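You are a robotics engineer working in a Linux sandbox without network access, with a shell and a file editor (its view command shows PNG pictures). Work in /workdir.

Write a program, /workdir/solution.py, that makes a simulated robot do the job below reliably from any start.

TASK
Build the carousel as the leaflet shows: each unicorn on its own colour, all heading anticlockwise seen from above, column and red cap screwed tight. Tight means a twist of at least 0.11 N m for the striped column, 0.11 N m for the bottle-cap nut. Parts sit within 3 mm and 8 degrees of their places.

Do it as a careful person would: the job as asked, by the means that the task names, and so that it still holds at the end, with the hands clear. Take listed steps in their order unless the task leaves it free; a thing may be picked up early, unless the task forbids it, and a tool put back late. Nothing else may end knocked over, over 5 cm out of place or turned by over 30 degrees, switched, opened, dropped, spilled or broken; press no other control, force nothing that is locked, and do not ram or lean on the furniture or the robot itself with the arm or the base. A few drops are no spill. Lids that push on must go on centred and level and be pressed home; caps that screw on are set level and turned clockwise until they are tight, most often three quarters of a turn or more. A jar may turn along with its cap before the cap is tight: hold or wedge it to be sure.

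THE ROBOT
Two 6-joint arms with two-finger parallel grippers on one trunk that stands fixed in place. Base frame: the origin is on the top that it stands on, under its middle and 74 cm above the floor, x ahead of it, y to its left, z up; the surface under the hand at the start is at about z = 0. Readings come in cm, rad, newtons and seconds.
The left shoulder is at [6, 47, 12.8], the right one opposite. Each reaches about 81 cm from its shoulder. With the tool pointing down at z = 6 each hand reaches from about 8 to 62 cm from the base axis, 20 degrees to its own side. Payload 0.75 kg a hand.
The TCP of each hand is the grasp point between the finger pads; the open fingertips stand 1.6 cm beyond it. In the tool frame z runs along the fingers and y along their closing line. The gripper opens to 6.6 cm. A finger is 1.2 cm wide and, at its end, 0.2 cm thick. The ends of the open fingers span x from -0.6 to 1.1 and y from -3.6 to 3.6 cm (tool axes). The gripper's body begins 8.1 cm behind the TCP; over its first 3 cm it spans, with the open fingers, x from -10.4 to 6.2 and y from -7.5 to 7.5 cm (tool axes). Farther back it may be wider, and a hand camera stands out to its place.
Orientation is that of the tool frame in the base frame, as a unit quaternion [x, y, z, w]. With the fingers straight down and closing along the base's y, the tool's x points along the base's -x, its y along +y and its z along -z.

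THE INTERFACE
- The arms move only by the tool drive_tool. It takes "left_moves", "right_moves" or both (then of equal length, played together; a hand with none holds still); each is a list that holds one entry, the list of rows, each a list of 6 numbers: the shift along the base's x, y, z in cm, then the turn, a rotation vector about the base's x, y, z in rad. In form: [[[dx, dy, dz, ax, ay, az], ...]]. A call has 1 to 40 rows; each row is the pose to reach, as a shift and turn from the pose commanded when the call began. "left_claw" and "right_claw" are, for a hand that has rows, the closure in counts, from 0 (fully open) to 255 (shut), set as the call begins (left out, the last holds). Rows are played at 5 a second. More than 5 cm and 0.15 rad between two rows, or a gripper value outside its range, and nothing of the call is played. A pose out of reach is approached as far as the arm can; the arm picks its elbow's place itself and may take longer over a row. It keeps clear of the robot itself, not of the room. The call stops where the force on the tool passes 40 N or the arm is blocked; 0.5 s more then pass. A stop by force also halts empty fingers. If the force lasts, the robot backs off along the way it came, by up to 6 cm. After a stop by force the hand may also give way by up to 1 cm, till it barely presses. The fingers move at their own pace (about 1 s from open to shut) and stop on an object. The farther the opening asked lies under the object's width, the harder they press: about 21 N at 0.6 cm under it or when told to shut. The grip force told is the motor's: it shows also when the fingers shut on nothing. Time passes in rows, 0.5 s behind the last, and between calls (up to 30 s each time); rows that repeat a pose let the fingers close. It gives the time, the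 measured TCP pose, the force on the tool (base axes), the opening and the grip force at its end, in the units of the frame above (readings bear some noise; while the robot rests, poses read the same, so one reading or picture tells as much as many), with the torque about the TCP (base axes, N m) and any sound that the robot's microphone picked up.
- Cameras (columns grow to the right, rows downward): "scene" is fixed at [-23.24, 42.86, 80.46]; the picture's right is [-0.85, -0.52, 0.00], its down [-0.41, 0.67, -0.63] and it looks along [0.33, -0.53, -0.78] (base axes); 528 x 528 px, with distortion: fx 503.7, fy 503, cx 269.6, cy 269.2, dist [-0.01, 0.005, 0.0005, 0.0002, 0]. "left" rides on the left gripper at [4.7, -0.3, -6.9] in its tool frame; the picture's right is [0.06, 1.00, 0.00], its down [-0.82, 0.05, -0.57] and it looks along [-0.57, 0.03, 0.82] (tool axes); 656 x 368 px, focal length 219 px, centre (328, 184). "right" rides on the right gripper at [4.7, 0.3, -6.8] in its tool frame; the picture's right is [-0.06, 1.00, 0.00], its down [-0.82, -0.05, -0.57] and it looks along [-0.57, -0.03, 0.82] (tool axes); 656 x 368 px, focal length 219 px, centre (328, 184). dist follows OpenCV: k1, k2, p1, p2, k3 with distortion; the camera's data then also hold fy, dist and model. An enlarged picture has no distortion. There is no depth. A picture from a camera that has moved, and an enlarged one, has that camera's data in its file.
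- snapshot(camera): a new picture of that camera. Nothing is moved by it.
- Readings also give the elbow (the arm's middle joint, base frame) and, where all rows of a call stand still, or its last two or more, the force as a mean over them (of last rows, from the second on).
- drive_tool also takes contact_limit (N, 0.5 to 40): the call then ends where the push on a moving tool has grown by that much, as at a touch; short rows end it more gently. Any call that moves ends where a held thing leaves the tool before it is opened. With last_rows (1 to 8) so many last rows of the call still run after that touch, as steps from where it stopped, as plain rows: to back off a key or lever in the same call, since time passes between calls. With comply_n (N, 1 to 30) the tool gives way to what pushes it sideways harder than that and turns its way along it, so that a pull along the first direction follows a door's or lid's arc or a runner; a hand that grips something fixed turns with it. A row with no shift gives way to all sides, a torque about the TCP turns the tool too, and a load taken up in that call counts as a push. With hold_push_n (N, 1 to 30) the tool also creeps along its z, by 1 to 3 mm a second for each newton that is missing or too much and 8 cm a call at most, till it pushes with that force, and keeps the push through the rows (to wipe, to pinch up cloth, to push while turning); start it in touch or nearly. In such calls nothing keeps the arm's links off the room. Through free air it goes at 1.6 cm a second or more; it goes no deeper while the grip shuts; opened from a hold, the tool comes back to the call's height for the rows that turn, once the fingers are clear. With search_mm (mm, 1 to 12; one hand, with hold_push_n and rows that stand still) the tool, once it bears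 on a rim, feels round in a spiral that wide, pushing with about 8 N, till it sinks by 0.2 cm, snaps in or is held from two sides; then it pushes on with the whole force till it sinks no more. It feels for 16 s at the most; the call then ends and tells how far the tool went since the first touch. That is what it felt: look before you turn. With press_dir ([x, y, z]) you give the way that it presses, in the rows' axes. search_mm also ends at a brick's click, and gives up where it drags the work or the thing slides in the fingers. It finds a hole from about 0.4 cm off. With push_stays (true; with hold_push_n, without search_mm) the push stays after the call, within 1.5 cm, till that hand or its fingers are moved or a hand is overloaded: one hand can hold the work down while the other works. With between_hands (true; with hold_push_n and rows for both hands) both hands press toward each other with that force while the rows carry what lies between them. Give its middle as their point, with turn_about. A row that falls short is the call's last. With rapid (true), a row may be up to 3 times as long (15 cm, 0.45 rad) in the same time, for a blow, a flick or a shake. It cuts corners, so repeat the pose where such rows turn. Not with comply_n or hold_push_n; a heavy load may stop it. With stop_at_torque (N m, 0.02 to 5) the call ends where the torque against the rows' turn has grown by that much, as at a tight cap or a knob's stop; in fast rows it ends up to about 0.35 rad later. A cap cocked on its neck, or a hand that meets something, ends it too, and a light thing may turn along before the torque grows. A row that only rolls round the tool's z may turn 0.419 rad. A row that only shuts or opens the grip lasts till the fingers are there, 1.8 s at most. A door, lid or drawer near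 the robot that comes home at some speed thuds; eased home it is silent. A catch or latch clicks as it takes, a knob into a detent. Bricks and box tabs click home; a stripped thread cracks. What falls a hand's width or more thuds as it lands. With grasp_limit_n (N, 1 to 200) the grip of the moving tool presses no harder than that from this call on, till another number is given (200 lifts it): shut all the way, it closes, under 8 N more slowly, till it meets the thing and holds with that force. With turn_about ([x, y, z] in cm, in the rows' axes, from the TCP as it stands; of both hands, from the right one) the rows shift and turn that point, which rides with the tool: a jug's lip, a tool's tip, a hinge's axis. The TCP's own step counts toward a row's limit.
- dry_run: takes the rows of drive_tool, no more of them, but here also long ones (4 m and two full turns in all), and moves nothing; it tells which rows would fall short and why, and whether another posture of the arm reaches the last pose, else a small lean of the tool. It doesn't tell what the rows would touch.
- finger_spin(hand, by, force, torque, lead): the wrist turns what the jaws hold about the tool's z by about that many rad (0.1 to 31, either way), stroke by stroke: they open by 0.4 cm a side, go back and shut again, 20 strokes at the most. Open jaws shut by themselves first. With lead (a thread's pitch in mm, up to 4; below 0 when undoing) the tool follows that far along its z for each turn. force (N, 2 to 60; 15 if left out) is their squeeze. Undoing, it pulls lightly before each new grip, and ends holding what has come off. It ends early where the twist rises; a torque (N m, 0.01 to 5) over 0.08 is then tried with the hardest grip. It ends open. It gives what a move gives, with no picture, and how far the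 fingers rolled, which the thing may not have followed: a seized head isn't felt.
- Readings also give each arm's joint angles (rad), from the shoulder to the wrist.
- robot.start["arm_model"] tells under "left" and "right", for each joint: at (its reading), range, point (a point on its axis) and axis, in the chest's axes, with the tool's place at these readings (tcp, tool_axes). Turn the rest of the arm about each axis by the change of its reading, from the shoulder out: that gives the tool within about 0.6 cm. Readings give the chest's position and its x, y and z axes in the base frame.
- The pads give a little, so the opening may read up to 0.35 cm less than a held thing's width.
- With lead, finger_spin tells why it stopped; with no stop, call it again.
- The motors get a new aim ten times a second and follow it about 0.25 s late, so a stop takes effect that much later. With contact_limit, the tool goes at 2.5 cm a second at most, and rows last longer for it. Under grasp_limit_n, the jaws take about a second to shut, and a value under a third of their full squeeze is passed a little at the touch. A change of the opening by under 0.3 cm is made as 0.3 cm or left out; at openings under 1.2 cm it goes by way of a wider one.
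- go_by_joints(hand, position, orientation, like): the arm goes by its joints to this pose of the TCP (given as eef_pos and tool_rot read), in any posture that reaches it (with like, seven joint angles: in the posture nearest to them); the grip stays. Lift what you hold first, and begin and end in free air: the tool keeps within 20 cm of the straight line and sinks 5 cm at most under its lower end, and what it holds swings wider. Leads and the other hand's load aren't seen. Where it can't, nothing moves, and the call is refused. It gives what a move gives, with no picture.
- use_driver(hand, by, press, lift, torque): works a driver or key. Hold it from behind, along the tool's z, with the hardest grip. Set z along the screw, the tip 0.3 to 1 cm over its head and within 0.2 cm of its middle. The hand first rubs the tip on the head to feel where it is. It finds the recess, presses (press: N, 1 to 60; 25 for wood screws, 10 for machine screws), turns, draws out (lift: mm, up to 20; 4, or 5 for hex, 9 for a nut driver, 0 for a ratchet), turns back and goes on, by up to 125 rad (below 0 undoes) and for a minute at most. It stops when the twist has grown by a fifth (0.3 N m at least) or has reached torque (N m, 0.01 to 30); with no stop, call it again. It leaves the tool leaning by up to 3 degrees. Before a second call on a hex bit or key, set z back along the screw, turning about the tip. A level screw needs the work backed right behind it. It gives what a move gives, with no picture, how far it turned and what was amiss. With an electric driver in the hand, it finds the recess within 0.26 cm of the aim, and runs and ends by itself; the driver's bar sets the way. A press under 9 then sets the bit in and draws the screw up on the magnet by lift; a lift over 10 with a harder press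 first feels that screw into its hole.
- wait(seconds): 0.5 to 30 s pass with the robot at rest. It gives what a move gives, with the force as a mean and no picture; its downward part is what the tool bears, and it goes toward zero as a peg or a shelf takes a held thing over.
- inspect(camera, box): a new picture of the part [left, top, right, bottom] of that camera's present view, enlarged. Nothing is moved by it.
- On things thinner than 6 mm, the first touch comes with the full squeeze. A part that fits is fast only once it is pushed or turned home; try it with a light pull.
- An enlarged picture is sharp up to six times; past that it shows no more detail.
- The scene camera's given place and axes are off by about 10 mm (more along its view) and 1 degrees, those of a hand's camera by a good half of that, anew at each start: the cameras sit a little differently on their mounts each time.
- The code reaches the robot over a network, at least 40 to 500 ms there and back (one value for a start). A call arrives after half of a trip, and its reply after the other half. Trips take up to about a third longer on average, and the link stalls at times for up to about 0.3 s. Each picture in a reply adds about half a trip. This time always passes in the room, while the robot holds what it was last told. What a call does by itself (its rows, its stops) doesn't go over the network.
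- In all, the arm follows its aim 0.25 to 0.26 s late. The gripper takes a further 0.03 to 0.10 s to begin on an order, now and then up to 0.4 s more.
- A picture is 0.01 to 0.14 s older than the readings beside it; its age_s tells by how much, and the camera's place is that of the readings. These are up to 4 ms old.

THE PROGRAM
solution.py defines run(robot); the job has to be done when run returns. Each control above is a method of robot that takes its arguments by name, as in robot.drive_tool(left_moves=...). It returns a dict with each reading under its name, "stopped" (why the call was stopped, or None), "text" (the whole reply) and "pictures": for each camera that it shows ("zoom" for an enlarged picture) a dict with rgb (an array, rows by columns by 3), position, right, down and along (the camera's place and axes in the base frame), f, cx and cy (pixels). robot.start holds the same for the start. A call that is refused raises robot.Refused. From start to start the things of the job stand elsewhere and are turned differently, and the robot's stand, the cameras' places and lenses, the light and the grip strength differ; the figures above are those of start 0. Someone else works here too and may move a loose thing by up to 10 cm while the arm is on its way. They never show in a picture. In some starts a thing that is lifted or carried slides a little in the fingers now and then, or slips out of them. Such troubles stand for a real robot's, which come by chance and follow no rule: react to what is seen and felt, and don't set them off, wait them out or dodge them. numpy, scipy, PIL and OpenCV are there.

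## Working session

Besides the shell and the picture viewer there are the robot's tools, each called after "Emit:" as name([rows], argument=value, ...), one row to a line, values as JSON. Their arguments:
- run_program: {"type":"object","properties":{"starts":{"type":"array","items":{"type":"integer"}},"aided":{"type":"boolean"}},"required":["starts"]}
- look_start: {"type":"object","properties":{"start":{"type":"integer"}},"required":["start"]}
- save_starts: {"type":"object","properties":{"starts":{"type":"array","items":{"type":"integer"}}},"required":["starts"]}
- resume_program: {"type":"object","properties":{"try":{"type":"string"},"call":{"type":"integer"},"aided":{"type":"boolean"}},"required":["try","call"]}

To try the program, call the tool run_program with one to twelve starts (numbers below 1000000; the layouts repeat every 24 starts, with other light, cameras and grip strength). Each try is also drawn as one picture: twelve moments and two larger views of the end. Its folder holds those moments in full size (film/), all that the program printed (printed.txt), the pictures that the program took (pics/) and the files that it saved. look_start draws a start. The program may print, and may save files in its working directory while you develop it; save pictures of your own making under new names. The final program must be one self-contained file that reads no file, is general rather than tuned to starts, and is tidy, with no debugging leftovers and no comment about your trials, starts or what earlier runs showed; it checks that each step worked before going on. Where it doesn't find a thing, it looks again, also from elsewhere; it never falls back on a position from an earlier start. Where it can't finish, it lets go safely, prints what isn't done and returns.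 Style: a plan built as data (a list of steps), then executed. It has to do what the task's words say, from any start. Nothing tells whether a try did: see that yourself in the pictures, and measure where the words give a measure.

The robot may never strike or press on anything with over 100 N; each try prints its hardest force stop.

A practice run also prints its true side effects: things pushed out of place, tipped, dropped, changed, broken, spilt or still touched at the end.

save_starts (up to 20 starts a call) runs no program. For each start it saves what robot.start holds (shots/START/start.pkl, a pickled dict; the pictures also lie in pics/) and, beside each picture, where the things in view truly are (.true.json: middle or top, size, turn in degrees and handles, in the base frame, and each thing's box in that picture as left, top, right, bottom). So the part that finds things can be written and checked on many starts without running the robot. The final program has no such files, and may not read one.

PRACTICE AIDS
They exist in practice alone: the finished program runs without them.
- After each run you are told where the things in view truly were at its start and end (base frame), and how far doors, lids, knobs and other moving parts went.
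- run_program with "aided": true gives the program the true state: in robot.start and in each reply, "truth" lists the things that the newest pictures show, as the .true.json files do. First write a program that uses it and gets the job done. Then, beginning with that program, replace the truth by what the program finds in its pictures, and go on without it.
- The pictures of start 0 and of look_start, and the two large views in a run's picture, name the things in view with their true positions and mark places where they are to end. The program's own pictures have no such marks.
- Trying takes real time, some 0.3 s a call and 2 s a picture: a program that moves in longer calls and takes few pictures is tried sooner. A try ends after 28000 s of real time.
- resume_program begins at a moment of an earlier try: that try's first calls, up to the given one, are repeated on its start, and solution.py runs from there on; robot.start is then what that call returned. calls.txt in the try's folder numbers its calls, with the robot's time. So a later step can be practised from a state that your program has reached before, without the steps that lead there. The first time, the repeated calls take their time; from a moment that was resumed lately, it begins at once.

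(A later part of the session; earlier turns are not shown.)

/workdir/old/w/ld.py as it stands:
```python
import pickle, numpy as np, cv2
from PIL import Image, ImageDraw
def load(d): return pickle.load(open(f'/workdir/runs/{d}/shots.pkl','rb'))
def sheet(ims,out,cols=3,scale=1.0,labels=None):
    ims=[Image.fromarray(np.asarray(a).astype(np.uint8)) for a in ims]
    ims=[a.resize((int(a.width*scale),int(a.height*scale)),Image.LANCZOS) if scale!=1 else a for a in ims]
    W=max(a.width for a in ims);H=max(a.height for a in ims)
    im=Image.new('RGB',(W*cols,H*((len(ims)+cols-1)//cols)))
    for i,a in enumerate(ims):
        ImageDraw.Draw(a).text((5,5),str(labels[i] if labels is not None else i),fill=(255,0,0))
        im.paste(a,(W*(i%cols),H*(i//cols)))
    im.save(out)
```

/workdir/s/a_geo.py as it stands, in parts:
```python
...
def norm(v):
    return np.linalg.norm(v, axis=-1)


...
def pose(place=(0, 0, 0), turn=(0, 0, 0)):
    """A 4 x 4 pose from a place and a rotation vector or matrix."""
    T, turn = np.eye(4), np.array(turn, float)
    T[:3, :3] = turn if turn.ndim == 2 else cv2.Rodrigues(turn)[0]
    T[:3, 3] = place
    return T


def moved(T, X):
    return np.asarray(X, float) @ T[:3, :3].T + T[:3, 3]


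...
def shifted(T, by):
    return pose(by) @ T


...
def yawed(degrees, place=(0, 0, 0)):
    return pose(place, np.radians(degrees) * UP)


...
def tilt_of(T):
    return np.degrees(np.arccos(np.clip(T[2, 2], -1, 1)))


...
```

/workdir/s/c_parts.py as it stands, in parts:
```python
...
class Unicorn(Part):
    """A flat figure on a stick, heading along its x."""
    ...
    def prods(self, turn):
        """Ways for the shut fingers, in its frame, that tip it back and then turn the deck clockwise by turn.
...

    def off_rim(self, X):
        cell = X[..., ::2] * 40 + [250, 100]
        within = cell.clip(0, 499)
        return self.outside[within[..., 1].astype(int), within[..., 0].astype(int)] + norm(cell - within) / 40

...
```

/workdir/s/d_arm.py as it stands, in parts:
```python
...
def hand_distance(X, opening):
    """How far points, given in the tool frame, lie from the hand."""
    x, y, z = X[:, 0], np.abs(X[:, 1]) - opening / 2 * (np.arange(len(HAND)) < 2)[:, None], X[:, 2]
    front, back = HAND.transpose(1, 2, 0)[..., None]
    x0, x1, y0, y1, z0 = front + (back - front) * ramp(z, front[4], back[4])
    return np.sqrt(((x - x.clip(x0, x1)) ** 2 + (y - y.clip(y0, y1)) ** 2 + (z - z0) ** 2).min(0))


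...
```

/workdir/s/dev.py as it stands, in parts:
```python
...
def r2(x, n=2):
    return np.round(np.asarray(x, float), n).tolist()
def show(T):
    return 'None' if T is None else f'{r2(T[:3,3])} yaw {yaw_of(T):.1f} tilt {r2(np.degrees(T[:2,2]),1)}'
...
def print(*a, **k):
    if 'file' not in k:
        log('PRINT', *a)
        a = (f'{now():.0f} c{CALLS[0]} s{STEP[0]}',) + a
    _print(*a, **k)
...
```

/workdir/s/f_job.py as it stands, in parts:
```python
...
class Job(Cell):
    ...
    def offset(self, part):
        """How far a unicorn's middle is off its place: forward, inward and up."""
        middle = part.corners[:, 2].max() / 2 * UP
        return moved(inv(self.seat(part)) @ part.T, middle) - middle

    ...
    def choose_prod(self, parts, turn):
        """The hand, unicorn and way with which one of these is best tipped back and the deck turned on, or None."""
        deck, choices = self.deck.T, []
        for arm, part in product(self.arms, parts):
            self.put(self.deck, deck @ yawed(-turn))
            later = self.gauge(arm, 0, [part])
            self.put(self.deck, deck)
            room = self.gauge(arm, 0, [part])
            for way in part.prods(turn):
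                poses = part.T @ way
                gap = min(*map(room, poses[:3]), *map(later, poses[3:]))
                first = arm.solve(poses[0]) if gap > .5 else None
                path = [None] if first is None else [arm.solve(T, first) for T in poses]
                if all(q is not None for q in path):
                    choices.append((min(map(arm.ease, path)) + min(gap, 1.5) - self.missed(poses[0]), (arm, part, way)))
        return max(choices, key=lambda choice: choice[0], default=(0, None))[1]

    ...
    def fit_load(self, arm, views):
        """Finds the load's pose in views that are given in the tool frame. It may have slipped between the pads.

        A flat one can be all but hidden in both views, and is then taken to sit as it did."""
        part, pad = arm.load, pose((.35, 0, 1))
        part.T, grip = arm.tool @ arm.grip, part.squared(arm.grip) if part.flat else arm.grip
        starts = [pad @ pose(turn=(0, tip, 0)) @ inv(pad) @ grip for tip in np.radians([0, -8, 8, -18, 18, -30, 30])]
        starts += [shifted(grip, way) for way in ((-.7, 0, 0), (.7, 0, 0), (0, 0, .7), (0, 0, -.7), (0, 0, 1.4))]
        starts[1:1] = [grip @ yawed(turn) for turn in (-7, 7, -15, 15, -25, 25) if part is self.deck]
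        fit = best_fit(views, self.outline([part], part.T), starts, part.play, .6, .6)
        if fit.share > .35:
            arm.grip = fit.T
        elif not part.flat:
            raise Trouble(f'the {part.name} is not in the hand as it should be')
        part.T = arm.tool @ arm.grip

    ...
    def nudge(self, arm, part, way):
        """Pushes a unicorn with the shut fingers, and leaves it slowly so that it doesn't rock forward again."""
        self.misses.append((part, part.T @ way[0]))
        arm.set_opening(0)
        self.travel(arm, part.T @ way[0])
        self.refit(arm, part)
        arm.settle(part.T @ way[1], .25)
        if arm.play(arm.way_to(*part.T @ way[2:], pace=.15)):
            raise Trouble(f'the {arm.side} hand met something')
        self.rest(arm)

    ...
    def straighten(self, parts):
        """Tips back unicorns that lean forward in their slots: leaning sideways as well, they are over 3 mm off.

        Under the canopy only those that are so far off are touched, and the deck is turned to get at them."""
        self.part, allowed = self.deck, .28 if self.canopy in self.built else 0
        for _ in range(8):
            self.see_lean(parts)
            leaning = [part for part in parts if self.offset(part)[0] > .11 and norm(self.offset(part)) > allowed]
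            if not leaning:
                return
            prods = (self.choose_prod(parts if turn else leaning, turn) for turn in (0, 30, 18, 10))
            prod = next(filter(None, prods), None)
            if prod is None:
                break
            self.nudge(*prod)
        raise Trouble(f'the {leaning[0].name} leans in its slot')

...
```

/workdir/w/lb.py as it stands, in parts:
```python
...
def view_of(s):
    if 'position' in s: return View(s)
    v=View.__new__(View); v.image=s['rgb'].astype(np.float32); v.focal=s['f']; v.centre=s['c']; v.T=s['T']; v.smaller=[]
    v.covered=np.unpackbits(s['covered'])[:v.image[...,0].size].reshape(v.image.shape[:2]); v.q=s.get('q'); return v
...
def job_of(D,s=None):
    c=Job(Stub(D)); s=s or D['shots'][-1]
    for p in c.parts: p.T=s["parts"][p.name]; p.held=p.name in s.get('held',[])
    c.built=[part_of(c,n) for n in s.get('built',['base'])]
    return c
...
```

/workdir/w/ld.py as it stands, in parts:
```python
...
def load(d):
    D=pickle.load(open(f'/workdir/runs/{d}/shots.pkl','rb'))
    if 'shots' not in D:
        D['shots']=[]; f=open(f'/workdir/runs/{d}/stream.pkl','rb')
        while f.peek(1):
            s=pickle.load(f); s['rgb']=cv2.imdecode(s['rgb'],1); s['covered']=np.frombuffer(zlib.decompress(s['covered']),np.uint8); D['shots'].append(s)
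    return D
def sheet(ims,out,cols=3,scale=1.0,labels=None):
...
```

```bash
cd /workdir/runs; for d in 090_start*; do echo "== $d"; grep -E "see_lean|choose_prod|nudge|PRINT Trouble|STOPPED.*nudge" $d/log.txt | cut -c1-220; done
```

```text
== 090_start190
962 c388 see_lean deck 125 pi [-0.1, 0.1] 0.4 ye [0.0, 0.8] 0.5 gr [-4.7, -0.1] 2.4 bl [4.7, 0.3] 2.4 pu [-4.6, 0.2] 2.4 pi:0 ye:1 gr:5 bl:5 pu:5 
1330 c556 see_lean deck 125 pi [-0.2, 0.1] 0.4 ye [0.0, 0.1] 0.4 gr [-4.7, -0.1] 2.4 bl [4.6, -0.1] 2.5 pu [-4.5, 0.1] 2.4 pi:0 ye:0 gr:5 bl:5 pu:5 
== 090_start191
926 c374 see_lean deck -3 pi [0.6, -0.1] 0.5 ye [-4.5, 0.1] 2.4 gr [-0.3, 0.0] 0.5 bl [0.1, 0.1] 0.3 pu [-0.0, 0.0] 0.5 pi:1 ye:5 gr:0 bl:0 pu:0 
1231 c506 see_lean deck -4 pi [-0.1, -0.1] 0.5 ye [-4.5, 0.1] 2.4 gr [-0.2, 0.2] 0.5 bl [-0.0, 0.3] 0.3 pu [-0.5, -0.0] 0.4 pi:0 ye:5 gr:0 bl:0 pu:0 
== 090_start192
835 c382 see_lean deck -65 pi [4.5, 0.1] 2.5 ye [4.8, -0.0] 2.4 gr [0.1, 0.0] 0.4 bl [-0.0, -0.0] 0.6 pu [0.4, -0.0] 0.6 pi:5 ye:5 gr:0 bl:0 pu:0 
1126 c526 see_lean deck -65 pi [4.5, 0.2] 2.5 ye [4.8, -0.1] 2.5 gr [0.1, -0.0] 0.4 bl [-0.1, 4.8] 2.4 pu [0.1, 0.0] 0.4 pi:5 ye:5 gr:0 bl:5 pu:0 
1126 c526 choose_prod ['blue'] turn 0 None
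1126 c526 choose_prod ['pink', 'yellow', 'green', 'blue', 'purple'] turn 30 right purple z [0.0, 0.94, -0.34] x [-0.0, 0.34, 0.94]
1168 c537 nudge right purple unicorn
1196 c547 see_lean deck -94 pi [1.1, -0.1] 0.7 ye [-0.1, -0.1] 0.5 gr [4.8, -0.0] 2.5 bl [4.6, 0.0] 2.4 pu [-0.0, 0.0] 0.5 pi:1 ye:0 gr:5 bl:5 pu:0 
== 090_start193
896 c384 see_lean deck 17 pi [-4.7, 0.3] 2.4 ye [-1.4, 0.0] 1.0 gr [-4.7, -0.1] 2.4 bl [0.1, 0.0] 0.6 pu [-0.2, 0.3] 0.3 pi:5 ye:1 gr:5 bl:0 pu:0 
1216 c560 see_lean deck 17 pi [-4.6, 0.1] 2.4 ye [0.1, 0.0] 0.3 gr [-4.8, -0.1] 2.4 bl [0.2, 0.1] 0.5 pu [-0.3, -0.0] 0.5 pi:5 ye:0 gr:5 bl:0 pu:0 
== 090_start195
991 c389 see_lean deck -15 pi [-4.7, -0.0] 2.4 ye [-4.6, 0.1] 2.4 gr [-4.8, -0.1] 2.4 bl [0.1, 0.7] 0.4 pu [-0.0, -0.1] 0.4 pi:5 ye:5 gr:5 bl:1 pu:0 
1321 c529 see_lean deck -15 pi [-4.6, -0.1] 2.4 ye [-4.6, 0.1] 2.3 gr [-4.8, -0.2] 2.4 bl [0.1, 0.1] 0.5 pu [-0.1, -0.1] 0.4 pi:5 ye:5 gr:5 bl:0 pu:0 
== 090_start196
718 c349 PRINT Trouble: the left hand cannot reach that far.
813 c395 see_lean deck -135 pi [-0.3, 0.1] 0.3 ye [-0.1, -0.1] 0.4 gr [4.7, 2.9] 2.9 bl [-0.2, 0.1] 0.5 pu [-0.1, 4.7] 2.4 pi:0 ye:0 gr:6 bl:0 pu:5 
1103 c547 see_lean deck -131 pi [0.1, 4.8] 2.5 ye [-0.2, -0.1] 0.4 gr [4.7, 0.0] 2.5 bl [-0.3, 0.0] 0.5 pu [-4.8, -0.0] 2.4 pi:5 ye:0 gr:5 bl:0 pu:5 
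1103 c547 choose_prod ['pink'] turn 0 right pink z [-0.66, 0.56, -0.5] x [-0.38, 0.32, 0.87]
1140 c557 nudge right pink unicorn
1171 c567 see_lean deck -131 pi [1.8, 0.0] 1.2 ye [-0.1, -0.1] 0.5 gr [4.7, -0.0] 2.5 bl [0.3, 0.0] 0.5 pu [0.2, -0.1] 0.6 pi:2 ye:0 gr:5 bl:0 pu:0 
== 090_start197
1000 c384 see_lean deck -58 pi [0.0, 0.7] 0.6 ye [-4.7, -0.3] 2.4 gr [0.1, 0.3] 0.3 bl [-4.8, 0.0] 2.3 pu [0.1, 4.7] 2.4 pi:1 ye:5 gr:0 bl:5 pu:5 
1327 c516 see_lean deck -59 pi [-0.2, -0.1] 0.5 ye [-4.6, 0.0] 2.4 gr [0.1, 0.0] 0.4 bl [-4.8, -0.0] 2.4 pu [0.1, 4.8] 2.5 pi:0 ye:5 gr:0 bl:5 pu:5 
1327 c516 choose_prod ['purple'] turn 0 right purple z [-0.66, 0.56, -0.5] x [-0.38, 0.32, 0.87]
1370 c526 nudge right purple unicorn
1406 c536 see_lean deck -59 pi [-0.1, -0.2] 0.5 ye [-4.6, -0.0] 2.4 gr [0.1, 0.0] 0.3 bl [-4.8, 0.0] 2.4 pu [4.8, 0.0] 2.5 pi:0 ye:5 gr:0 bl:5 pu:5 
== 090_start198
892 c388 see_lean deck -59 pi [4.6, 4.4] 3.3 ye [-4.7, 0.0] 2.4 gr [-1.7, 0.1] 1.1 bl [4.7, -0.1] 2.4 pu [-0.0, -0.1] 0.4 pi:6 ye:5 gr:2 bl:5 pu:0 
968 c440 PRINT Trouble: the cap is not where it was.
1224 c559 see_lean deck -59 pi [4.6, 4.5] 3.4 ye [-4.6, -0.0] 2.4 gr [-4.5, 0.1] 2.3 bl [4.5, -0.0] 2.4 pu [0.1, 0.0] 0.4 pi:7 ye:5 gr:5 bl:5 pu:0 
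1224 c559 choose_prod ['pink'] turn 0 right pink z [0.32, 0.88, -0.34] x [-0.12, -0.32, -0.94]
1267 c569 nudge right pink unicorn
1294 c579 see_lean deck -59 pi [-2.5, 0.0] 1.4 ye [-4.6, 0.1] 2.4 gr [4.8, 0.0] 2.5 bl [4.6, 0.0] 2.4 pu [0.1, 0.0] 0.4 pi:2 ye:5 gr:5 bl:5 pu:0 
== 090_start199
871 c412 see_lean deck -90 pi [0.1, 1.0] 0.6 ye [4.8, -0.3] 2.5 gr [0.2, 0.2] 0.4 bl [-0.7, -0.0] 0.6 pu [0.1, -0.0] 0.3 pi:1 ye:5 gr:0 bl:1 pu:0 
1168 c557 see_lean deck -90 pi [-0.0, -0.1] 0.5 ye [4.6, -0.2] 2.5 gr [0.1, 0.1] 0.3 bl [4.6, 0.1] 2.5 pu [0.1, 0.1] 0.3 pi:0 ye:5 gr:0 bl:5 pu:0 
== 090_start200
864 c387 see_lean deck 82 pi [-0.0, 4.9] 2.5 ye [-4.7, -0.0] 2.4 gr [-4.5, 0.1] 2.4 bl [0.0, -0.1] 0.7 pu [-0.1, -0.1] 0.5 pi:5 ye:5 gr:5 bl:0 pu:0 
1139 c524 see_lean deck 82 pi [4.8, 0.0] 2.5 ye [-4.7, -0.1] 2.4 gr [-4.5, 0.1] 2.4 bl [0.1, 0.0] 0.6 pu [0.0, 0.1] 0.4 pi:5 ye:5 gr:5 bl:0 pu:0 
== 090_start201
810 c386 see_lean deck -145 pi [0.0, 4.8] 2.5 ye [-0.0, -0.0] 0.3 gr [4.8, -0.1] 2.5 bl [-4.6, 0.1] 2.4 pu [-0.0, 4.8] 2.4 pi:5 ye:0 gr:5 bl:5 pu:5 
1088 c544 see_lean deck -146 pi [0.0, -0.0] 0.5 ye [-0.1, -0.0] 0.4 gr [4.8, -0.1] 2.5 bl [-4.7, 0.0] 2.4 pu [-0.1, 4.8] 2.5 pi:0 ye:0 gr:5 bl:5 pu:5 
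1088 c544 choose_prod ['purple'] turn 0 None
1088 c544 choose_prod ['pink', 'yellow', 'green', 'blue', 'purple'] turn 30 right pink z [0.0, 0.94, -0.34] x [-0.0, 0.34, 0.94]
1131 c555 nudge right pink unicorn
1157 c565 see_lean deck -176 pi [4.7, -4.5] 3.4 ye [4.7, -0.1] 2.5 gr [-0.0, 4.5] 2.3 bl [4.7, 0.0] 2.5 pu [-0.2, 0.0] 0.4 pi:7 ye:5 gr:5 bl:5 pu:0 
1157 c565 choose_prod ['green'] turn 0 None
1157 c565 choose_prod ['pink', 'yellow', 'green', 'blue', 'purple'] turn 30 right yellow z [-0.43, 0.75, -0.5] x [-0.25, 0.43, 0.87]
1198 c576 nudge right yellow unicorn
1224 c586 see_lean deck 155 pi [-4.8, 1.3] 2.5 ye [4.8, -4.4] 3.4 gr [-0.1, 4.7] 2.3 bl [-4.6, 2.7] 2.8 pu [0.1, 0.0] 0.4 pi:5 ye:6 gr:5 bl:5 pu:0 
1224 c586 choose_prod ['green', 'blue'] turn 0 left blue z [-0.81, 0.47, -0.34] x [-0.3, 0.17, 0.94]
1268 c596 nudge left blue unicorn
1294 c606 see_lean deck 155 pi [-0.4, 0.0] 0.3 ye [0.2, 0.4] 0.4 gr [-0.1, 0.3] 0.4 bl [4.7, 0.1] 2.5 pu [0.1, 0.0] 0.4 pi:0 ye:0 gr:0 bl:5 pu:0 
== 090_start202
298 c115 PRINT Trouble: the deck is not in the hand as it should be.
332 c129 PRINT Trouble: the deck is not in the hand as it should be.
997 c430 see_lean deck 90 pi [0.2, -0.0] 0.4 ye [4.6, -0.1] 2.5 gr [4.8, 0.0] 2.5 bl [4.7, 4.6] 3.4 pu [0.0, -0.1] 0.5 pi:0 ye:5 gr:5 bl:7 pu:0 
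1309 c600 see_lean deck 90 pi [0.8, 0.0] 0.5 ye [4.5, -0.0] 2.4 gr [0.2, 0.2] 0.4 bl [4.7, -0.1] 2.5 pu [0.0, -0.1] 0.4 pi:1 ye:5 gr:0 bl:5 pu:0 
```

```bash
cd /workdir/runs; grep -n "" 090_start202/log.txt | sed -n '/== deck on the spacer/,/== column on/p' | cut -c1-260 | head -70; echo; grep -B14 -A22 "PRINT Trouble" 090_start196/log.txt | cut -c1-240
```

```text
58:281 c104 == deck on the spacer
59:281 c105 choose 4.0 right deck
60:286 c107 refit deck 1x[#33 sh 0.97 sup 364 d [0.15, 0.02, 0.43] [0.3, -0.6, 0.2]]
61:291 c110 settle n1 [-0.05, 0.2, 0.29] [0.3, 0.2, -0.1]
62:291 c111 refit deck 1x[#34 sh 0.94 sup 333 d [-0.01, 0.0, 0.01] [0.1, 0.0, -0.1]]
63:293 c112 settle n1 [0.02, 0.07, -0.11] [-0.0, -0.1, -0.1]
64:295 c113 take right deck grip [0.37, 0.0, 2.32] [0.0, -0.0, -1.0] F [-0.2, 0.2, 4.4] M [-0.23, -0.11, 0.0] open 2.64
65:298 c115 check_load FAILED the deck is not in the hand as it should be 18x[#35 sh 0.35 sup 101 d [-0.22, -0.12, 0.16] [-0.4, -2.7, 1.6]]
66:298 c115 PRINT Trouble: the deck is not in the hand as it should be.
67:298 c115 == recover
68:311 c121 search base 1 [0.79, 0.75] [21.85, -2.93, 0.03] yaw -0.0 tilt [0.0, 0.0] 
69:317 c124 check_load 18x[#37 sh 0.35 sup 103 d [-0.24, -0.12, 0.17] [0.0, -3.7, 0.8]] part [22.06, -2.92, 9.08] yaw 126.2 tilt [-1.8, -3.4] TRUE [21.3, -2.5, 10.2] -142.0 20
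70:321 c125 settle n1 [-0.05, -0.18, 0.05] [-0.2, -0.0, 0.2]
71:326 c126 watch [15.7, 8.1, 12.5] [0.43, -0.68, -0.6]
72:326 c127 register True 5x[#38 sh 0.64 sup 61 d [0.62, -0.03, -0.43] [0.1, -0.0, -0.0]]
73:332 c128 watch [22.1, 11.6, 16.1] [0.04, -0.71, -0.71]
74:332 c129 register True 1x[#39 sh 0.73 sup 41 d [0.22, -0.31, 0.14] [0.2, 0.0, -0.0]]
75:332 c129 measure FAILED the deck is not in the hand as it should be 18x[#38,39 sh 0.26 sup 124 d [-0.12, 0.37, -0.19] [-1.4, 2.2, -1.6]]
76:332 c129 line_up FAILED the deck is not in the hand as it should be 
77:332 c129 insert FAILED the deck is not in the hand as it should be 
78:332 c129 PRINT Trouble: the deck is not in the hand as it should be.
79:332 c129 == recover
80:350 c136 search base 1 [0.78, 0.75] [21.87, -2.99, 0.04] yaw -0.0 tilt [-0.0, 0.1] 
81:356 c139 check_load 8x[#41 sh 0.90 sup 268 d [0.05, 0.14, -0.17] [-1.1, -8.0, -2.8]] part [21.72, -3.07, 9.56] yaw 123.0 tilt [-7.0, -14.4] TRUE [21.0, -2.8, 10.5] -147.0 16
82:359 c140 settle n1 [-0.09, -0.06, 0.31] [0.2, -0.2, 0.2]
83:365 c141 watch [15.7, 8.0, 12.7] [0.43, -0.68, -0.6]
84:365 c142 register True 5x[#42 sh 0.57 sup 55 d [0.3, -0.19, 0.09] [0.1, 0.0, 0.0]]
85:368 c143 watch [10.4, 8.7, 13.8] [0.59, -0.54, -0.6]
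86:368 c144 register True 5x[#43 sh 0.56 sup 53 d [0.47, 0.29, 0.49] [0.2, 0.3, -0.0]]
87:368 c144 measure 1x[#42,43 sh 0.64 sup 303 d [-0.15, 0.14, -0.04] [0.9, 0.2, -0.7]] off [-0.03, 0.24, 4.58] [-0.8, -0.1, 121.0]
88:377 c148 settle n4 [-0.03, 0.02, -0.06] [-0.1, 0.1, -0.2] q [1.2, 0.7, 0.95, 0.12, 1.81, 0.27]
89:377 c149 register True 5x[#44 sh 0.53 sup 44 d [0.49, 0.31, 0.49] [0.2, 0.3, -0.0]]
90:382 c150 watch [18.4, 11.2, 16.0] [0.21, -0.67, -0.71]
91:382 c151 register True 1x[#45 sh 0.75 sup 29 d [0.3, -0.09, -0.01] [0.4, 0.1, 0.0]]
92:382 c151 measure 1x[#44,45 sh 0.75 sup 400 d [-0.0, -0.07, -0.0] [0.2, -0.1, -0.4]] off [0.03, -0.05, 3.72] [-0.0, 0.2, 120.3]
93:384 c152 settle n1 [0.01, -0.1, 0.01] [-0.1, 0.1, 0.3]
94:384 c152 line_up 
95:386 c153 press_to True to 1.97 at 2.60 F [-4.5, -12.7, -4.6] M [0.29, -0.17, -0.02] open 2.51
96:389 c154 press_to True to -0.10 at 0.27 F [0.6, 1.3, -1.5] M [-0.11, 0.0, 0.04] open 2.51
97:389 c154 gets_home True off [0.04, 0.11, 0.27] [-0.2, -0.5, 119.7]
98:389 c154 insert [0.04, 0.11, 0.27] [-0.2, -0.5, 119.7] F [0.6, 1.3, -1.5] M [-0.11, 0.0, 0.04] open 2.51
99:399 c158 watch [25.4, 10.7, 18.5] [-0.14, -0.62, -0.77]
100:399 c159 register True 1x[#46 sh 0.87 sup 32 d [0.17, -0.22, 0.15] [-0.1, -0.1, 0.0]]
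101:399 c159 fit_seated 0.94 [0.03, 0.08, -0.08] [-0.3, 0.0, -0.4]
102:399 c159 check_seat deck 1x[#46 sh 0.94 sup 375 d [0.03, 0.08, -0.08] [-0.3, 0.0, -0.4]] [22.03, -3.21, 4.62] yaw 120.0 tilt [-0.2, 0.1] TRUE [21.3, -2.5, 5.4] -150.0 0 base TRUE [21.3, -2.5, 3.8] -180.0 0
103:399 c159 == column on the stud

682 c333 gets_home True off [-0.02, 0.0, 0.07] [-0.1, -0.0, 0.8]
682 c333 insert [-0.02, 0.0, 0.07] [-0.1, -0.0, 0.8] F [0.7, 2.4, -1.0] M [0.18, 0.01, 0.07] open 0.2
687 c335 turn_deck deck [20.21, -1.6, 4.33] yaw -133.2 tilt [-0.0, 0.1] h 0.07 F [-0.4, -0.4, -0.5] M [0.14, -0.02, 0.06] open 0.2
702 c339 watch [8.9, -10.6, 14.0] [0.74, 0.44, -0.51]
702 c340 register True 1x[#78 sh 0.93 sup 225 d [0.18, -0.28, -0.23] [-0.1, -0.1, -1.4]]
702 c340 fit_seated 0.82 [0.01, -0.02, 0.03] [-0.1, -0.6, -0.1]
702 c340 check_seat pink unicorn 1x[#78 sh 0.82 sup 219 d [0.01, -0.02, 0.03] [-0.1, -0.6, -0.1]] [16.55, -5.96, 4.51] yaw -44.6 tilt [-0.2, 0.2] TRUE [16.2, -5.8, 8.3] -43.0 0 base TRUE [20.0, -1.9, 3.8] -13.0 0
702 c340 == fifth unicorn on its colour
704 c342 choose 0.7 left blue unicorn
712 c345 refit blue unicorn 1x[#79 sh 0.81 sup 184 d [-0.01, 0.19, 0.15] [-0.2, 1.6, 0.0]]
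718 c348 settle n1 [0.02, 0.04, 0.18] [0.1, -0.1, 0.0]
718 c349 refit blue unicorn 7x[#80 sh 0.69 sup 144 d [0.01, 0.08, -0.09] [-0.8, -0.0, 0.3]]
718 c349 settle n0 [0.02, -0.0, 2.13] [0.5, 0.1, -0.3]
718 c349 take FAILED the left hand cannot reach that far 
718 c349 PRINT Trouble: the left hand cannot reach that far.
718 c349 == recover
728 c356 search deck 1 [0.83, 0.36] [20.2, -1.68, 4.43] yaw -133.3 tilt [-0.0, 0.1] 
732 c358 search blue unicorn 1 [0.31, 0.58] [6.78, 14.83, 0.59] yaw 86.6 tilt [-0.4, -0.0] 
736 c360 search blue unicorn 2 [0.67, 0.73] [6.85, 15.72, 0.5] yaw -92.7 tilt [-0.1, 0.1] 
736 c360 choose 0.7 left blue unicorn
741 c362 refit blue unicorn 1x[#84 sh 0.81 sup 136 d [0.01, 0.07, 0.26] [-0.1, 0.2, 0.3]]
747 c365 settle n1 [0.05, -0.15, 0.12] [-0.6, 0.1, -0.1]
747 c366 refit blue unicorn 1x[#85 sh 0.79 sup 132 d [-0.05, 0.06, 0.07] [0.1, 0.3, -0.2]]
749 c367 settle n1 [0.04, 0.0, 0.09] [-0.1, -0.1, 0.1]
750 c368 take left blue unicorn grip [-1.56, -0.0, 4.53] [0.45, 0.0, -0.89] F [0.1, -4.5, 0.4] M [0.11, 0.07, 0.01] open 0.2
761 c372 settle n1 [-0.09, -0.11, 0.2] [-0.4, 0.1, -0.2]
766 c373 watch [13.1, -9.4, 16.6] [0.42, 0.69, -0.6]
766 c374 register True 1x[#86 sh 0.88 sup 119 d [0.2, -0.07, 0.06] [0.3, 0.2, 0.1]]
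766 c375 register True 1x[#87 sh 0.91 sup 199 d [0.2, -0.08, -0.25] [-0.1, -0.2, -1.4]]
766 c375 measure 1x[#86,87 sh 0.72 sup 153 d [-0.07, 0.01, 0.05] [0.1, -0.1, -0.1]] off [-0.3, -0.05, 2.25] [-0.6, -0.0, -0.1]
768 c376 settle n1 [0.03, 0.1, 0.11] [-0.0, -0.0, 0.1]
768 c376 line_up 
772 c377 press_to True to -0.29 at -0.08 F [0.4, -2.3, -1.3] M [-0.2, 0.02, -0.09] open 0.2
772 c378 register True 1x[#88 sh 0.93 sup 121 d [0.01, -0.06, 0.05] [-1.6, 0.5, -0.1]]
772 c378 gets_home True off [0.05, 0.01, -0.08] [0.1, -0.1, 0.1]
772 c378 insert [0.05, 0.01, -0.08] [0.1, -0.1, 0.1] F [0.4, -2.3, -1.3] M [-0.2, 0.02, -0.09] open 0.2
785 c383 watch [17.7, -7.8, 15.4] [0.17, 0.56, -0.81]
```

```bash
cd /workdir/w; cat ld.py; cat rf.py | head -60; sed -n '/^class Fit/,$p' ../s/b_vis.py
```

```text
import pickle, numpy as np, cv2
from PIL import Image, ImageDraw
import zlib
def load(d):
    D=pickle.load(open(f'/workdir/runs/{d}/shots.pkl','rb'))
    if 'shots' not in D:
        D['shots']=[]; f=open(f'/workdir/runs/{d}/stream.pkl','rb')
        while f.peek(1):
            s=pickle.load(f); s['rgb']=cv2.imdecode(s['rgb'],1); s['covered']=np.frombuffer(zlib.decompress(s['covered']),np.uint8); D['shots'].append(s)
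    return D
def sheet(ims,out,cols=3,scale=1.0,labels=None):
    ims=[Image.fromarray(np.asarray(a).astype(np.uint8)) for a in ims]
    ims=[a.resize((int(a.width*scale),int(a.height*scale)),Image.LANCZOS) if scale!=1 else a for a in ims]
    W=max(a.width for a in ims);H=max(a.height for a in ims)
    im=Image.new('RGB',(W*cols,H*((len(ims)+cols-1)//cols)))
    for i,a in enumerate(ims):
        ImageDraw.Draw(a).text((5,5),str(labels[i] if labels is not None else i),fill=(255,0,0))
        im.paste(a,(W*(i%cols),H*(i//cols)))
    im.save(out)
exec(open('/workdir/w/lb.py').read())
import re
def refits(pat,what='unicorn'):
    for d in sorted(glob.glob(f'/workdir/runs/{pat}')):
        D=load(os.path.basename(d))
        for l in open(d+'/log.txt'):
            m=re.search(r'refit (?:FAILED the )?([a-z ]*?)(?: is not where it was)? \d+x\[#(\d+) sh ([\d.]+)',l)
            if m and what in m[1]: yield d[-2:],D,int(m[2]),m[1],float(m[3])
def refit_of(D,i,name,reach=.7):
    s=D['shots'][i]; c=job_of(D,s); v=view_of(s); p=part_of(c,name)
    starts=[shifted(p.T,reach*way) for way in (0*UP,.6*UP,-.6*UP,*ring(4)*.8)]
    return c,v,p,best_fit([v],c.outline([p],p.T),starts,(.8*reach,p.slack),reach,.7)
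if __name__=='__main__':
    C={'horn':[],'mane':[],'coat':[]}; B=[]
    for k,D,i,name,sh in refits('043_*'):
        if sh<.4: continue
        c,v,p,f=refit_of(D,i,name)
        for key,X in (('horn',[(1.75,0,6.3),(1.85,0,6.6)]),('mane',[(.45,0,5.7),(.2,0,5.3),(-2,0,4.55)])):
            uv=v.project(moved(f.T,X)); ok=v.sees(uv)
            hid=p.hides(np.array(X)+.3*unit(v.eye(f.T)-X),v.eye(f.T),.1)
            for u in uv[ok&~hid]:
                x,y=u.round().astype(int); rgb=v.image[y-1:y+2,x-1:x+2].mean((0,1))
                C[key].append(cv2.cvtColor(rgb[None,None].astype(np.float32),cv2.COLOR_RGB2HSV)[0,0])
    for key in ('horn','mane'):
        print(key,len(C[key])); print(np.percentile(C[key],[2,5,10,25,50,75,90,95,98],axis=0).T.round(2))
class Fit:
    """The pose within reach of a guess that puts an outline on the pictures' edges.

    slack is the spread of the guess along and about its own axes (cm, rad). share tells how much of the visible
    outline lies on edges, and support how much outline that is."""

    def __init__(self, views, outline, guess, slack, reach=.6):
        prior = np.diag(1 / np.r_[np.broadcast_to(slack[0], 3), np.broadcast_to(slack[1], 3)] ** 2)
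        T, rounds_left = guess, 2
        while rounds_left:
            finds, widest = [], 0
            for view in views:
                edges = outline(view.eye(T))
                pixels = reach * view.focal / np.median(norm(np.concatenate([edge.X for edge in edges]) - view.eye(T)))
                widest = max(widest, pixels)
                while pixels > 9:
                    view, pixels = view.halved(), pixels / 2
                finds.append((view, max(pixels, 2.5), *find_edges(view, edges, T, max(pixels, 2.5))))
            for turn in range(4):
                off = inv(guess) @ T
                H, b, self.support = prior.copy(), -prior @ np.r_[off[:3, 3], rotvec(off)], 0.
                for view, pixels, (X, uv, normal, weight), _ in finds:
                    seen, scale = inv(view.T) @ T, max(.5, pixels / (1 + 1.3 * turn))
                    d = moved(seen, X)
                    miss = ((uv - view.project(moved(T, X))) * normal).sum(1)
                    G = np.c_[normal, -(normal * d[:, :2]).sum(1) / d[:, 2]] * (view.focal / d[:, 2:]) @ seen[:3, :3]
                    J = np.c_[G, np.cross(X, G)]
                    w = weight / (1 + (miss / scale) ** 2) ** 2 / (2 * scale) ** 2
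                    H += J.T @ (J * w[:, None])
                    b += J.T @ (w * miss)
                    self.support += weight[np.abs(miss) < 1.2].sum()
                step = np.linalg.solve(H, b)
                T = T @ pose(step[:3], step[3:])
            rounds_left -= widest < 4
            reach *= .6
        self.T, self.sought = T, sum(find[3] for find in finds)
        self.share = self.support / max(self.sought, 1)
        self.merit = self.support * self.share


def best_fit(views, outline, guesses, slack, reach, enough):
    """The fit from the first guess that is good enough, or else the best. A later guess has to be clearly better."""
    fits = []
    for guess in guesses:
        fits.append(Fit(views, outline, guess, slack, reach))
        if fits[-1].share > enough:
            break
    return max(fits, key=lambda fit: fit.merit * (1.15 if fit is fits[0] else 1))
```

```bash
cd /workdir/w; cat lb.py; cat > t50.py <<'E'
exec(open('/workdir/w/lb.py').read())
D=load('090_start202')
for i in (34,35,36,37,38,39,40,41):
    s=D['shots'][i]
    print(i,s['tag'],s['side'],s['opening'],[(x['centre'],x['yaw'],x['tilt']) for x in s['truth'] if 'deck' in x['name']])
sheet([D['shots'][i]['rgb'] for i in (34,35,37,38,39,41)],'/workdir/w/a.png',2,labels=[34,35,37,38,39,41])
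E
python t50.py
```

```text
import os,sys,pickle,glob
os.chdir('/workdir/w')
for f in sorted(glob.glob('/workdir/s/[a-z]_*.py')): exec(compile(open(f).read(),f,'exec'))
from ld import load,sheet
def r2(x,n=2): return np.round(np.asarray(x,float),n).tolist()
def show(T): return f'{r2(T[:3,3])} yaw {yaw_of(T):.1f} tilt {r2(np.degrees(T[:2,2]),1)}'
def view_of(s):
    if 'position' in s: return View(s)
    v=View.__new__(View); v.image=s['rgb'].astype(np.float32); v.focal=s['f']; v.centre=s['c']; v.T=s['T']; v.smaller=[]
    v.covered=np.unpackbits(s['covered'])[:v.image[...,0].size].reshape(v.image.shape[:2]); v.q=s.get('q'); return v
def truth(L,name):
    if isinstance(L,dict): L=L['start']['truth']
    return [x for x in L if name in x['name']][0]
def draw(view,outline,T,k=1,mask=False,reach=3):
    im=view.image.copy()
    if mask: im[view.covered>0]=im[view.covered>0]*.6+[0,0,80]
    im=cv2.resize(im.clip(0,255).astype(np.uint8),None,fx=k,fy=k,interpolation=cv2.INTER_CUBIC)
    if outline is None: return im
    E=outline(view.eye(T))
    dot=lambda u,c,r:cv2.circle(im,tuple(np.round(((u+.5)*k-.5)*16).astype(int)),r,c,-1,cv2.LINE_AA,4)
    for e in E:
        for u in view.project(moved(T,e.X[e.shown])):
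            if np.abs(u).max()<5000: dot(u,(255,0,0),14)
    for u in find_edges(view,E,T,reach)[0][1]: dot(u,(0,255,0),10)
    return im
class Stub:
    def __init__(s,D,k=0):
        s.start=dict(D['start'],pictures=pickle.load(open(f'/workdir/shots/{k}/start.pkl','rb'))['pictures'])
def cell_of(D):
    c=Cell(Stub(D))
    for a in c.arms:
        sh=[s for s in D['shots'] if s['side']==a.side]
        if sh: a.lens.T=sh[-1]['lens']; a.flaws=sh[-1]['flaws']
    return c
def load2(d): return pickle.load(open(f'/workdir/runs/{d}/shots2.pkl','rb'))
TN={'spacer':'spacer','cap':'nut','deck':'carousel deck','canopy':'striped canopy','column':'column','base':'carousel base'}
def true_pose(D,part):
    t=truth(D,TN.get(part.name) or part.colour+' carousel'); c=np.array(t['centre']); h=t['size'][2]
    return yawed(t['yaw']-90*(part.name=='deck'),c-[0,0,h/2]),t
def job_of(D,s=None):
    c=Job(Stub(D)); s=s or D['shots'][-1]
    for p in c.parts: p.T=s["parts"][p.name]; p.held=p.name in s.get('held',[])
    c.built=[part_of(c,n) for n in s.get('built',['base'])]
    return c
def part_of(c,name): return [p for p in c.parts if p.name.startswith(name)][0]
def overlay(D,i,names,mask=True,k=1,reach=.6):
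    """fits each named part alone and draws it"""
    s=D['shots'][i]; c=job_of(D,s); v=view_of(s); E=[]; txt=str(i)
    for n in names:
        p=part_of(c,n); o=c.outline([p],p.T); f=Fit([v],o,p.T,(.5,p.slack),reach); txt+=f' {n} {f.share:.2f} {f.support:.0f}'
        E+=[e.moved(f.T) for e in o(v.eye(f.T))]
    return draw(v,lambda e:E,pose(),k,mask),txt
34 refit right 4.37 [([2.7, -30.0, 1.5], -84.0, 4)]
35 check_load right 2.54 [([2.8, -30.1, 6.4], -77.0, 22)]
36 views_of left 6.6 [([18.5, -27.8, 22.7], -136.0, 20)]
37 check_load right 2.54 [([21.3, -2.5, 10.2], -142.0, 20)]
38 measure left 6.6 [([21.1, -2.6, 9.9], -148.0, 16)]
39 measure left 6.6 [([21.1, -2.5, 9.9], -148.0, 16)]
40 views_of left 6.6 [([18.8, -27.8, 22.7], -136.0, 20)]
41 check_load right 2.54 [([21.0, -2.8, 10.5], -147.0, 16)]
```

View /workdir/w/a.png

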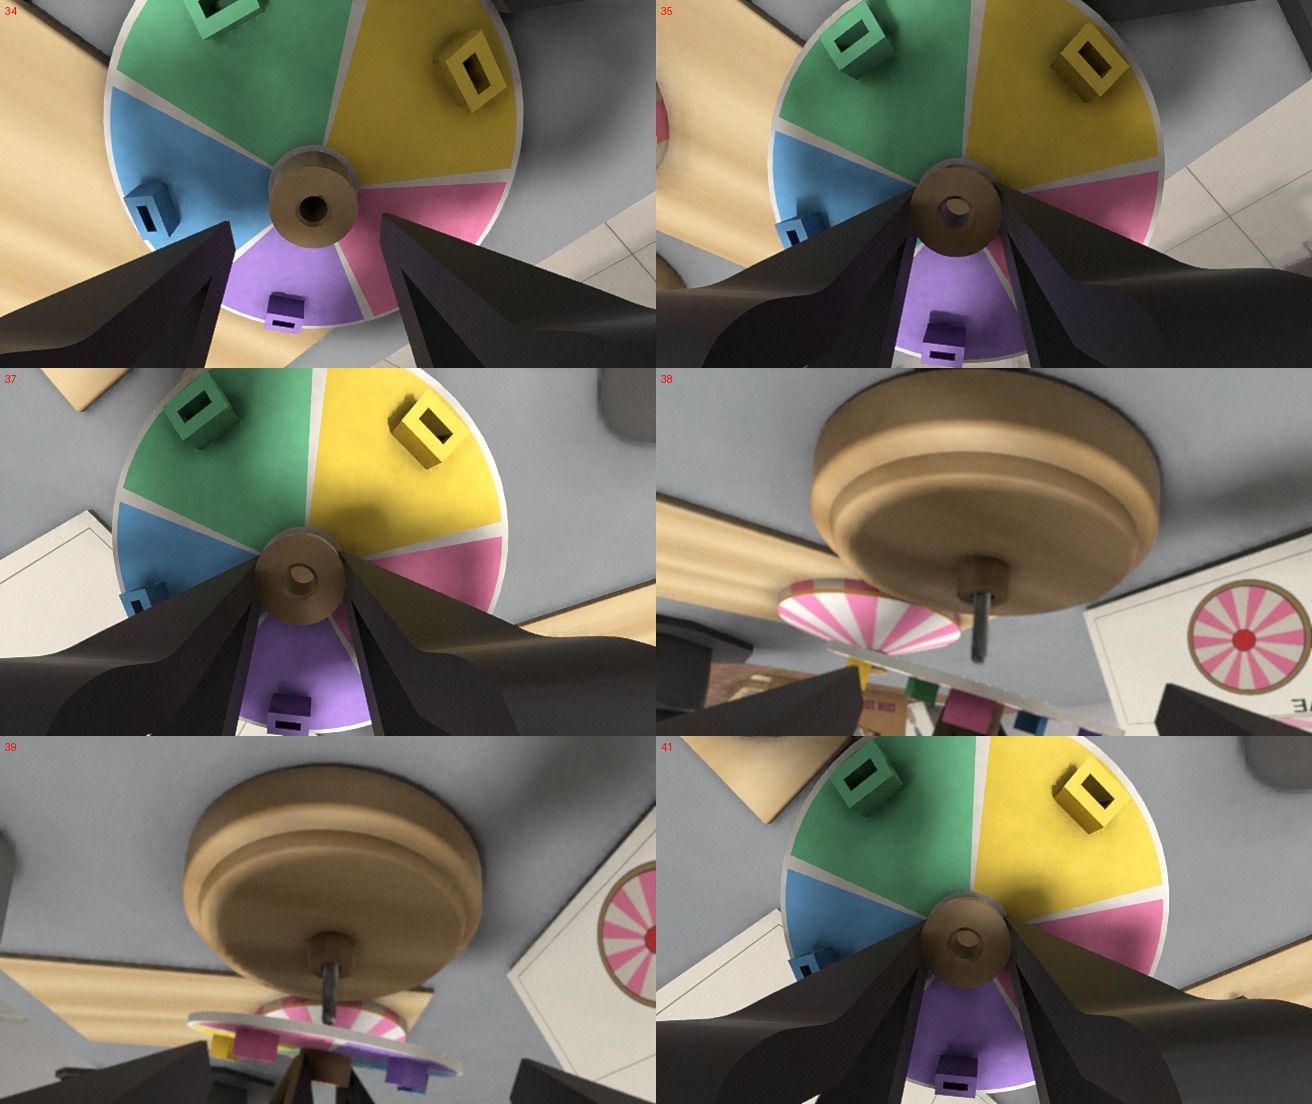

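```bash
cd /workdir/s; mkdir -p old/v090; cp [a-z]_*.py dev.py old/v090/; python3 - <<'E'
def sub(f,a,b):
    s=open(f).read(); assert s.count(a)==1,(f,a,s.count(a)); open(f,'w').write(s.replace(a,b))
sub('f_job.py','''        starts = [pad @ pose(turn=(0, tip, 0)) @ inv(pad) @ grip for tip in np.radians([0, -8, 8, -18, 18, -30, 30])]
        starts += [shifted(grip, way) for way in ((-.7, 0, 0), (.7, 0, 0), (0, 0, .7), (0, 0, -.7), (0, 0, 1.4))]
        starts[1:1] = [grip @ yawed(turn) for turn in (-7, 7, -15, 15, -25, 25) if part is self.deck]
''','''        tips = np.radians([0, -8, 8, -18, 18, -30, 30])
        turns = (0, -7, 7, -15, 15, -25, 25) if part is self.deck else (0,)
        starts = [pad @ pose(turn=(0, tip, 0)) @ inv(pad) @ grip @ yawed(turn) for tip, turn in product(tips, turns)]
        starts += [shifted(grip, way) for way in ((-.7, 0, 0), (.7, 0, 0), (0, 0, .7), (0, 0, -.7), (0, 0, 1.4))]
''')
sub('c_parts.py','''    def off_rim(self, X):
''','''    def tail_prods(self):
        """The mirrored ways, which tip it forward by its tail."""
        return pose((-.25, 0, -1.6)) @ np.diag([-1, 1, 1, 1]) @ self.prods(0) @ np.diag([1, -1, 1, 1])

    def off_rim(self, X):
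''')
sub('f_job.py','''is best tipped back and the deck turned on, or None."""''','''is best righted and the deck turned on, or None."""''')
sub('f_job.py','''            for way in part.prods(turn):
''','''            for way in part.prods(turn) if turn or self.offset(part)[0] > 0 else part.tail_prods():
''')
sub('f_job.py','''        """Tips back unicorns that lean forward in their slots: leaning sideways as well, they are over 3 mm off.
''','''        """Rights unicorns that lean forward or back in their slots: leaning sideways as well, they are over 3 mm off.
''')
sub('f_job.py','''            leaning = [part for part in parts if self.offset(part)[0] > .11 and norm(self.offset(part)) > allowed]
''','''            leaning = [part for part in parts if abs(self.offset(part)[0]) > .11 and norm(self.offset(part)) > allowed]
''')
sub('f_job.py','''leaves it slowly so that it doesn't rock forward again."""''','''leaves it slowly so that it doesn't rock over again."""''')
E
awk 'length>120{print FILENAME": "FNR}' [a-z]_*.py
cd ../w; cat > t51.py <<'E'
exec(open('/workdir/w/lb.py').read())
import time
D=load('090_start202')
for i in (35,37,41):
    s=D['shots'][i]; c=job_of(D,s); arm=c.arms[1]; v=view_of(s); tool=s['tool']
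    class A: pass
    a=A(); a.load=c.deck; a.tool=tool; a.grip=inv(D['shots'][35]['tool'])@D['shots'][35]['parts']['deck']
    t=time.time()
    bf=best_fit
    def best_fit(*x):
        f=bf(*x); print(round(f.share,2),round(f.support)); return f
    c.fit_load(a,[v.moved(inv(tool))]); best_fit=bf
    print(i,show(c.deck.T),round(tilt_of(c.deck.T),1),time.time()-t)
u=Unicorn('pink'); u.T=pose()
for name,W in (('nose',u.prods(0)),('tail',u.tail_prods())):
    print(name)
    for w in W[::7]:
        print(r2([hand_distance(moved(inv(T),u.skin),0).min() for T in w]), r2(np.linalg.det(w[0])), r2(w[2][:3,3]), r2(w[2][:3,2]))
E
python t51.py
```

```text
0.89 270
35 [2.72, -29.85, 5.48] yaw -165.9 tilt [13.4, -17.3] 22.5 1.985732078552246
0.9 271
37 [22.0, -2.71, 9.29] yaw 128.4 tilt [-6.8, -18.5] 20.1 2.008653163909912
0.9 267
41 [21.72, -3.07, 9.56] yaw 123.0 tilt [-7.0, -14.4] 16.2 1.9957382678985596
nose
[3.01, 1.39, 0.66, 0.0, 0.26, 2.89] 1.0 [3.4, 0.4, 7.5] [0.0, 0.0, -1.0]
[2.17, 1.11, 0.32, 0.0, 0.03, 2.1] 1.0 [3.34, -0.84, 5.45] [0.3, 0.81, -0.5]
[2.75, 1.27, 0.51, 0.0, 0.14, 2.65] 1.0 [3.54, -0.61, 6.05] [0.16, 0.93, -0.34]
[2.95, 1.44, 0.64, 0.0, 0.24, 2.78] 1.0 [3.65, -0.89, 5.3] [0.0, 0.94, -0.34]
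[3.38, 1.6, 0.74, 0.0, 0.32, 3.21] 1.0 [3.77, -0.71, 5.93] [-0.17, 0.97, -0.17]
[3.58, 1.76, 0.8, 0.0, 0.37, 3.36] 1.0 [3.94, -0.81, 5.14] [-0.34, 0.93, -0.17]
[3.63, 1.95, 0.62, 0.0, 0.22, 3.3] 1.0 [3.97, -0.38, 6.15] [-0.56, 0.66, -0.5]
[3.71, 2.04, 0.45, 0.0, 0.12, 3.36] 1.0 [4.33, -0.57, 5.45] [-0.66, 0.56, -0.5]
[4.15, 2.18, 0.38, 0.0, 0.03, 3.8] 1.0 [4.18, -0.31, 6.05] [-0.81, 0.47, -0.34]
tail
[3.91, 2.11, 1.03, 0.0, 0.63, 3.8] 1.0 [-3.65, 0.4, 5.9] [-0.0, 0.0, -1.0]
[2.52, 1.19, 0.48, 0.0, 0.15, 2.45] 1.0 [-3.59, -0.84, 3.85] [-0.3, 0.81, -0.5]
[2.86, 1.37, 0.68, 0.0, 0.32, 2.74] 1.0 [-3.79, -0.61, 4.45] [-0.16, 0.93, -0.34]
[3.11, 1.54, 0.84, 0.0, 0.44, 2.95] 1.0 [-3.9, -0.89, 3.7] [-0.0, 0.94, -0.34]
[3.43, 1.76, 0.98, 0.0, 0.56, 3.24] 1.0 [-4.02, -0.71, 4.33] [0.17, 0.97, -0.17]
[3.66, 1.92, 1.05, 0.0, 0.62, 3.41] 1.0 [-4.19, -0.81, 3.54] [0.34, 0.93, -0.17]
[3.82, 2.01, 0.98, 0.0, 0.54, 3.51] 1.0 [-4.22, -0.38, 4.55] [0.56, 0.66, -0.5]
[3.94, 2.07, 0.79, 0.0, 0.4, 3.62] 1.0 [-4.58, -0.57, 3.85] [0.66, 0.56, -0.5]
[4.24, 2.32, 0.77, 0.0, 0.5, 3.87] 1.0 [-4.43, -0.31, 4.45] [0.81, 0.47, -0.34]
```

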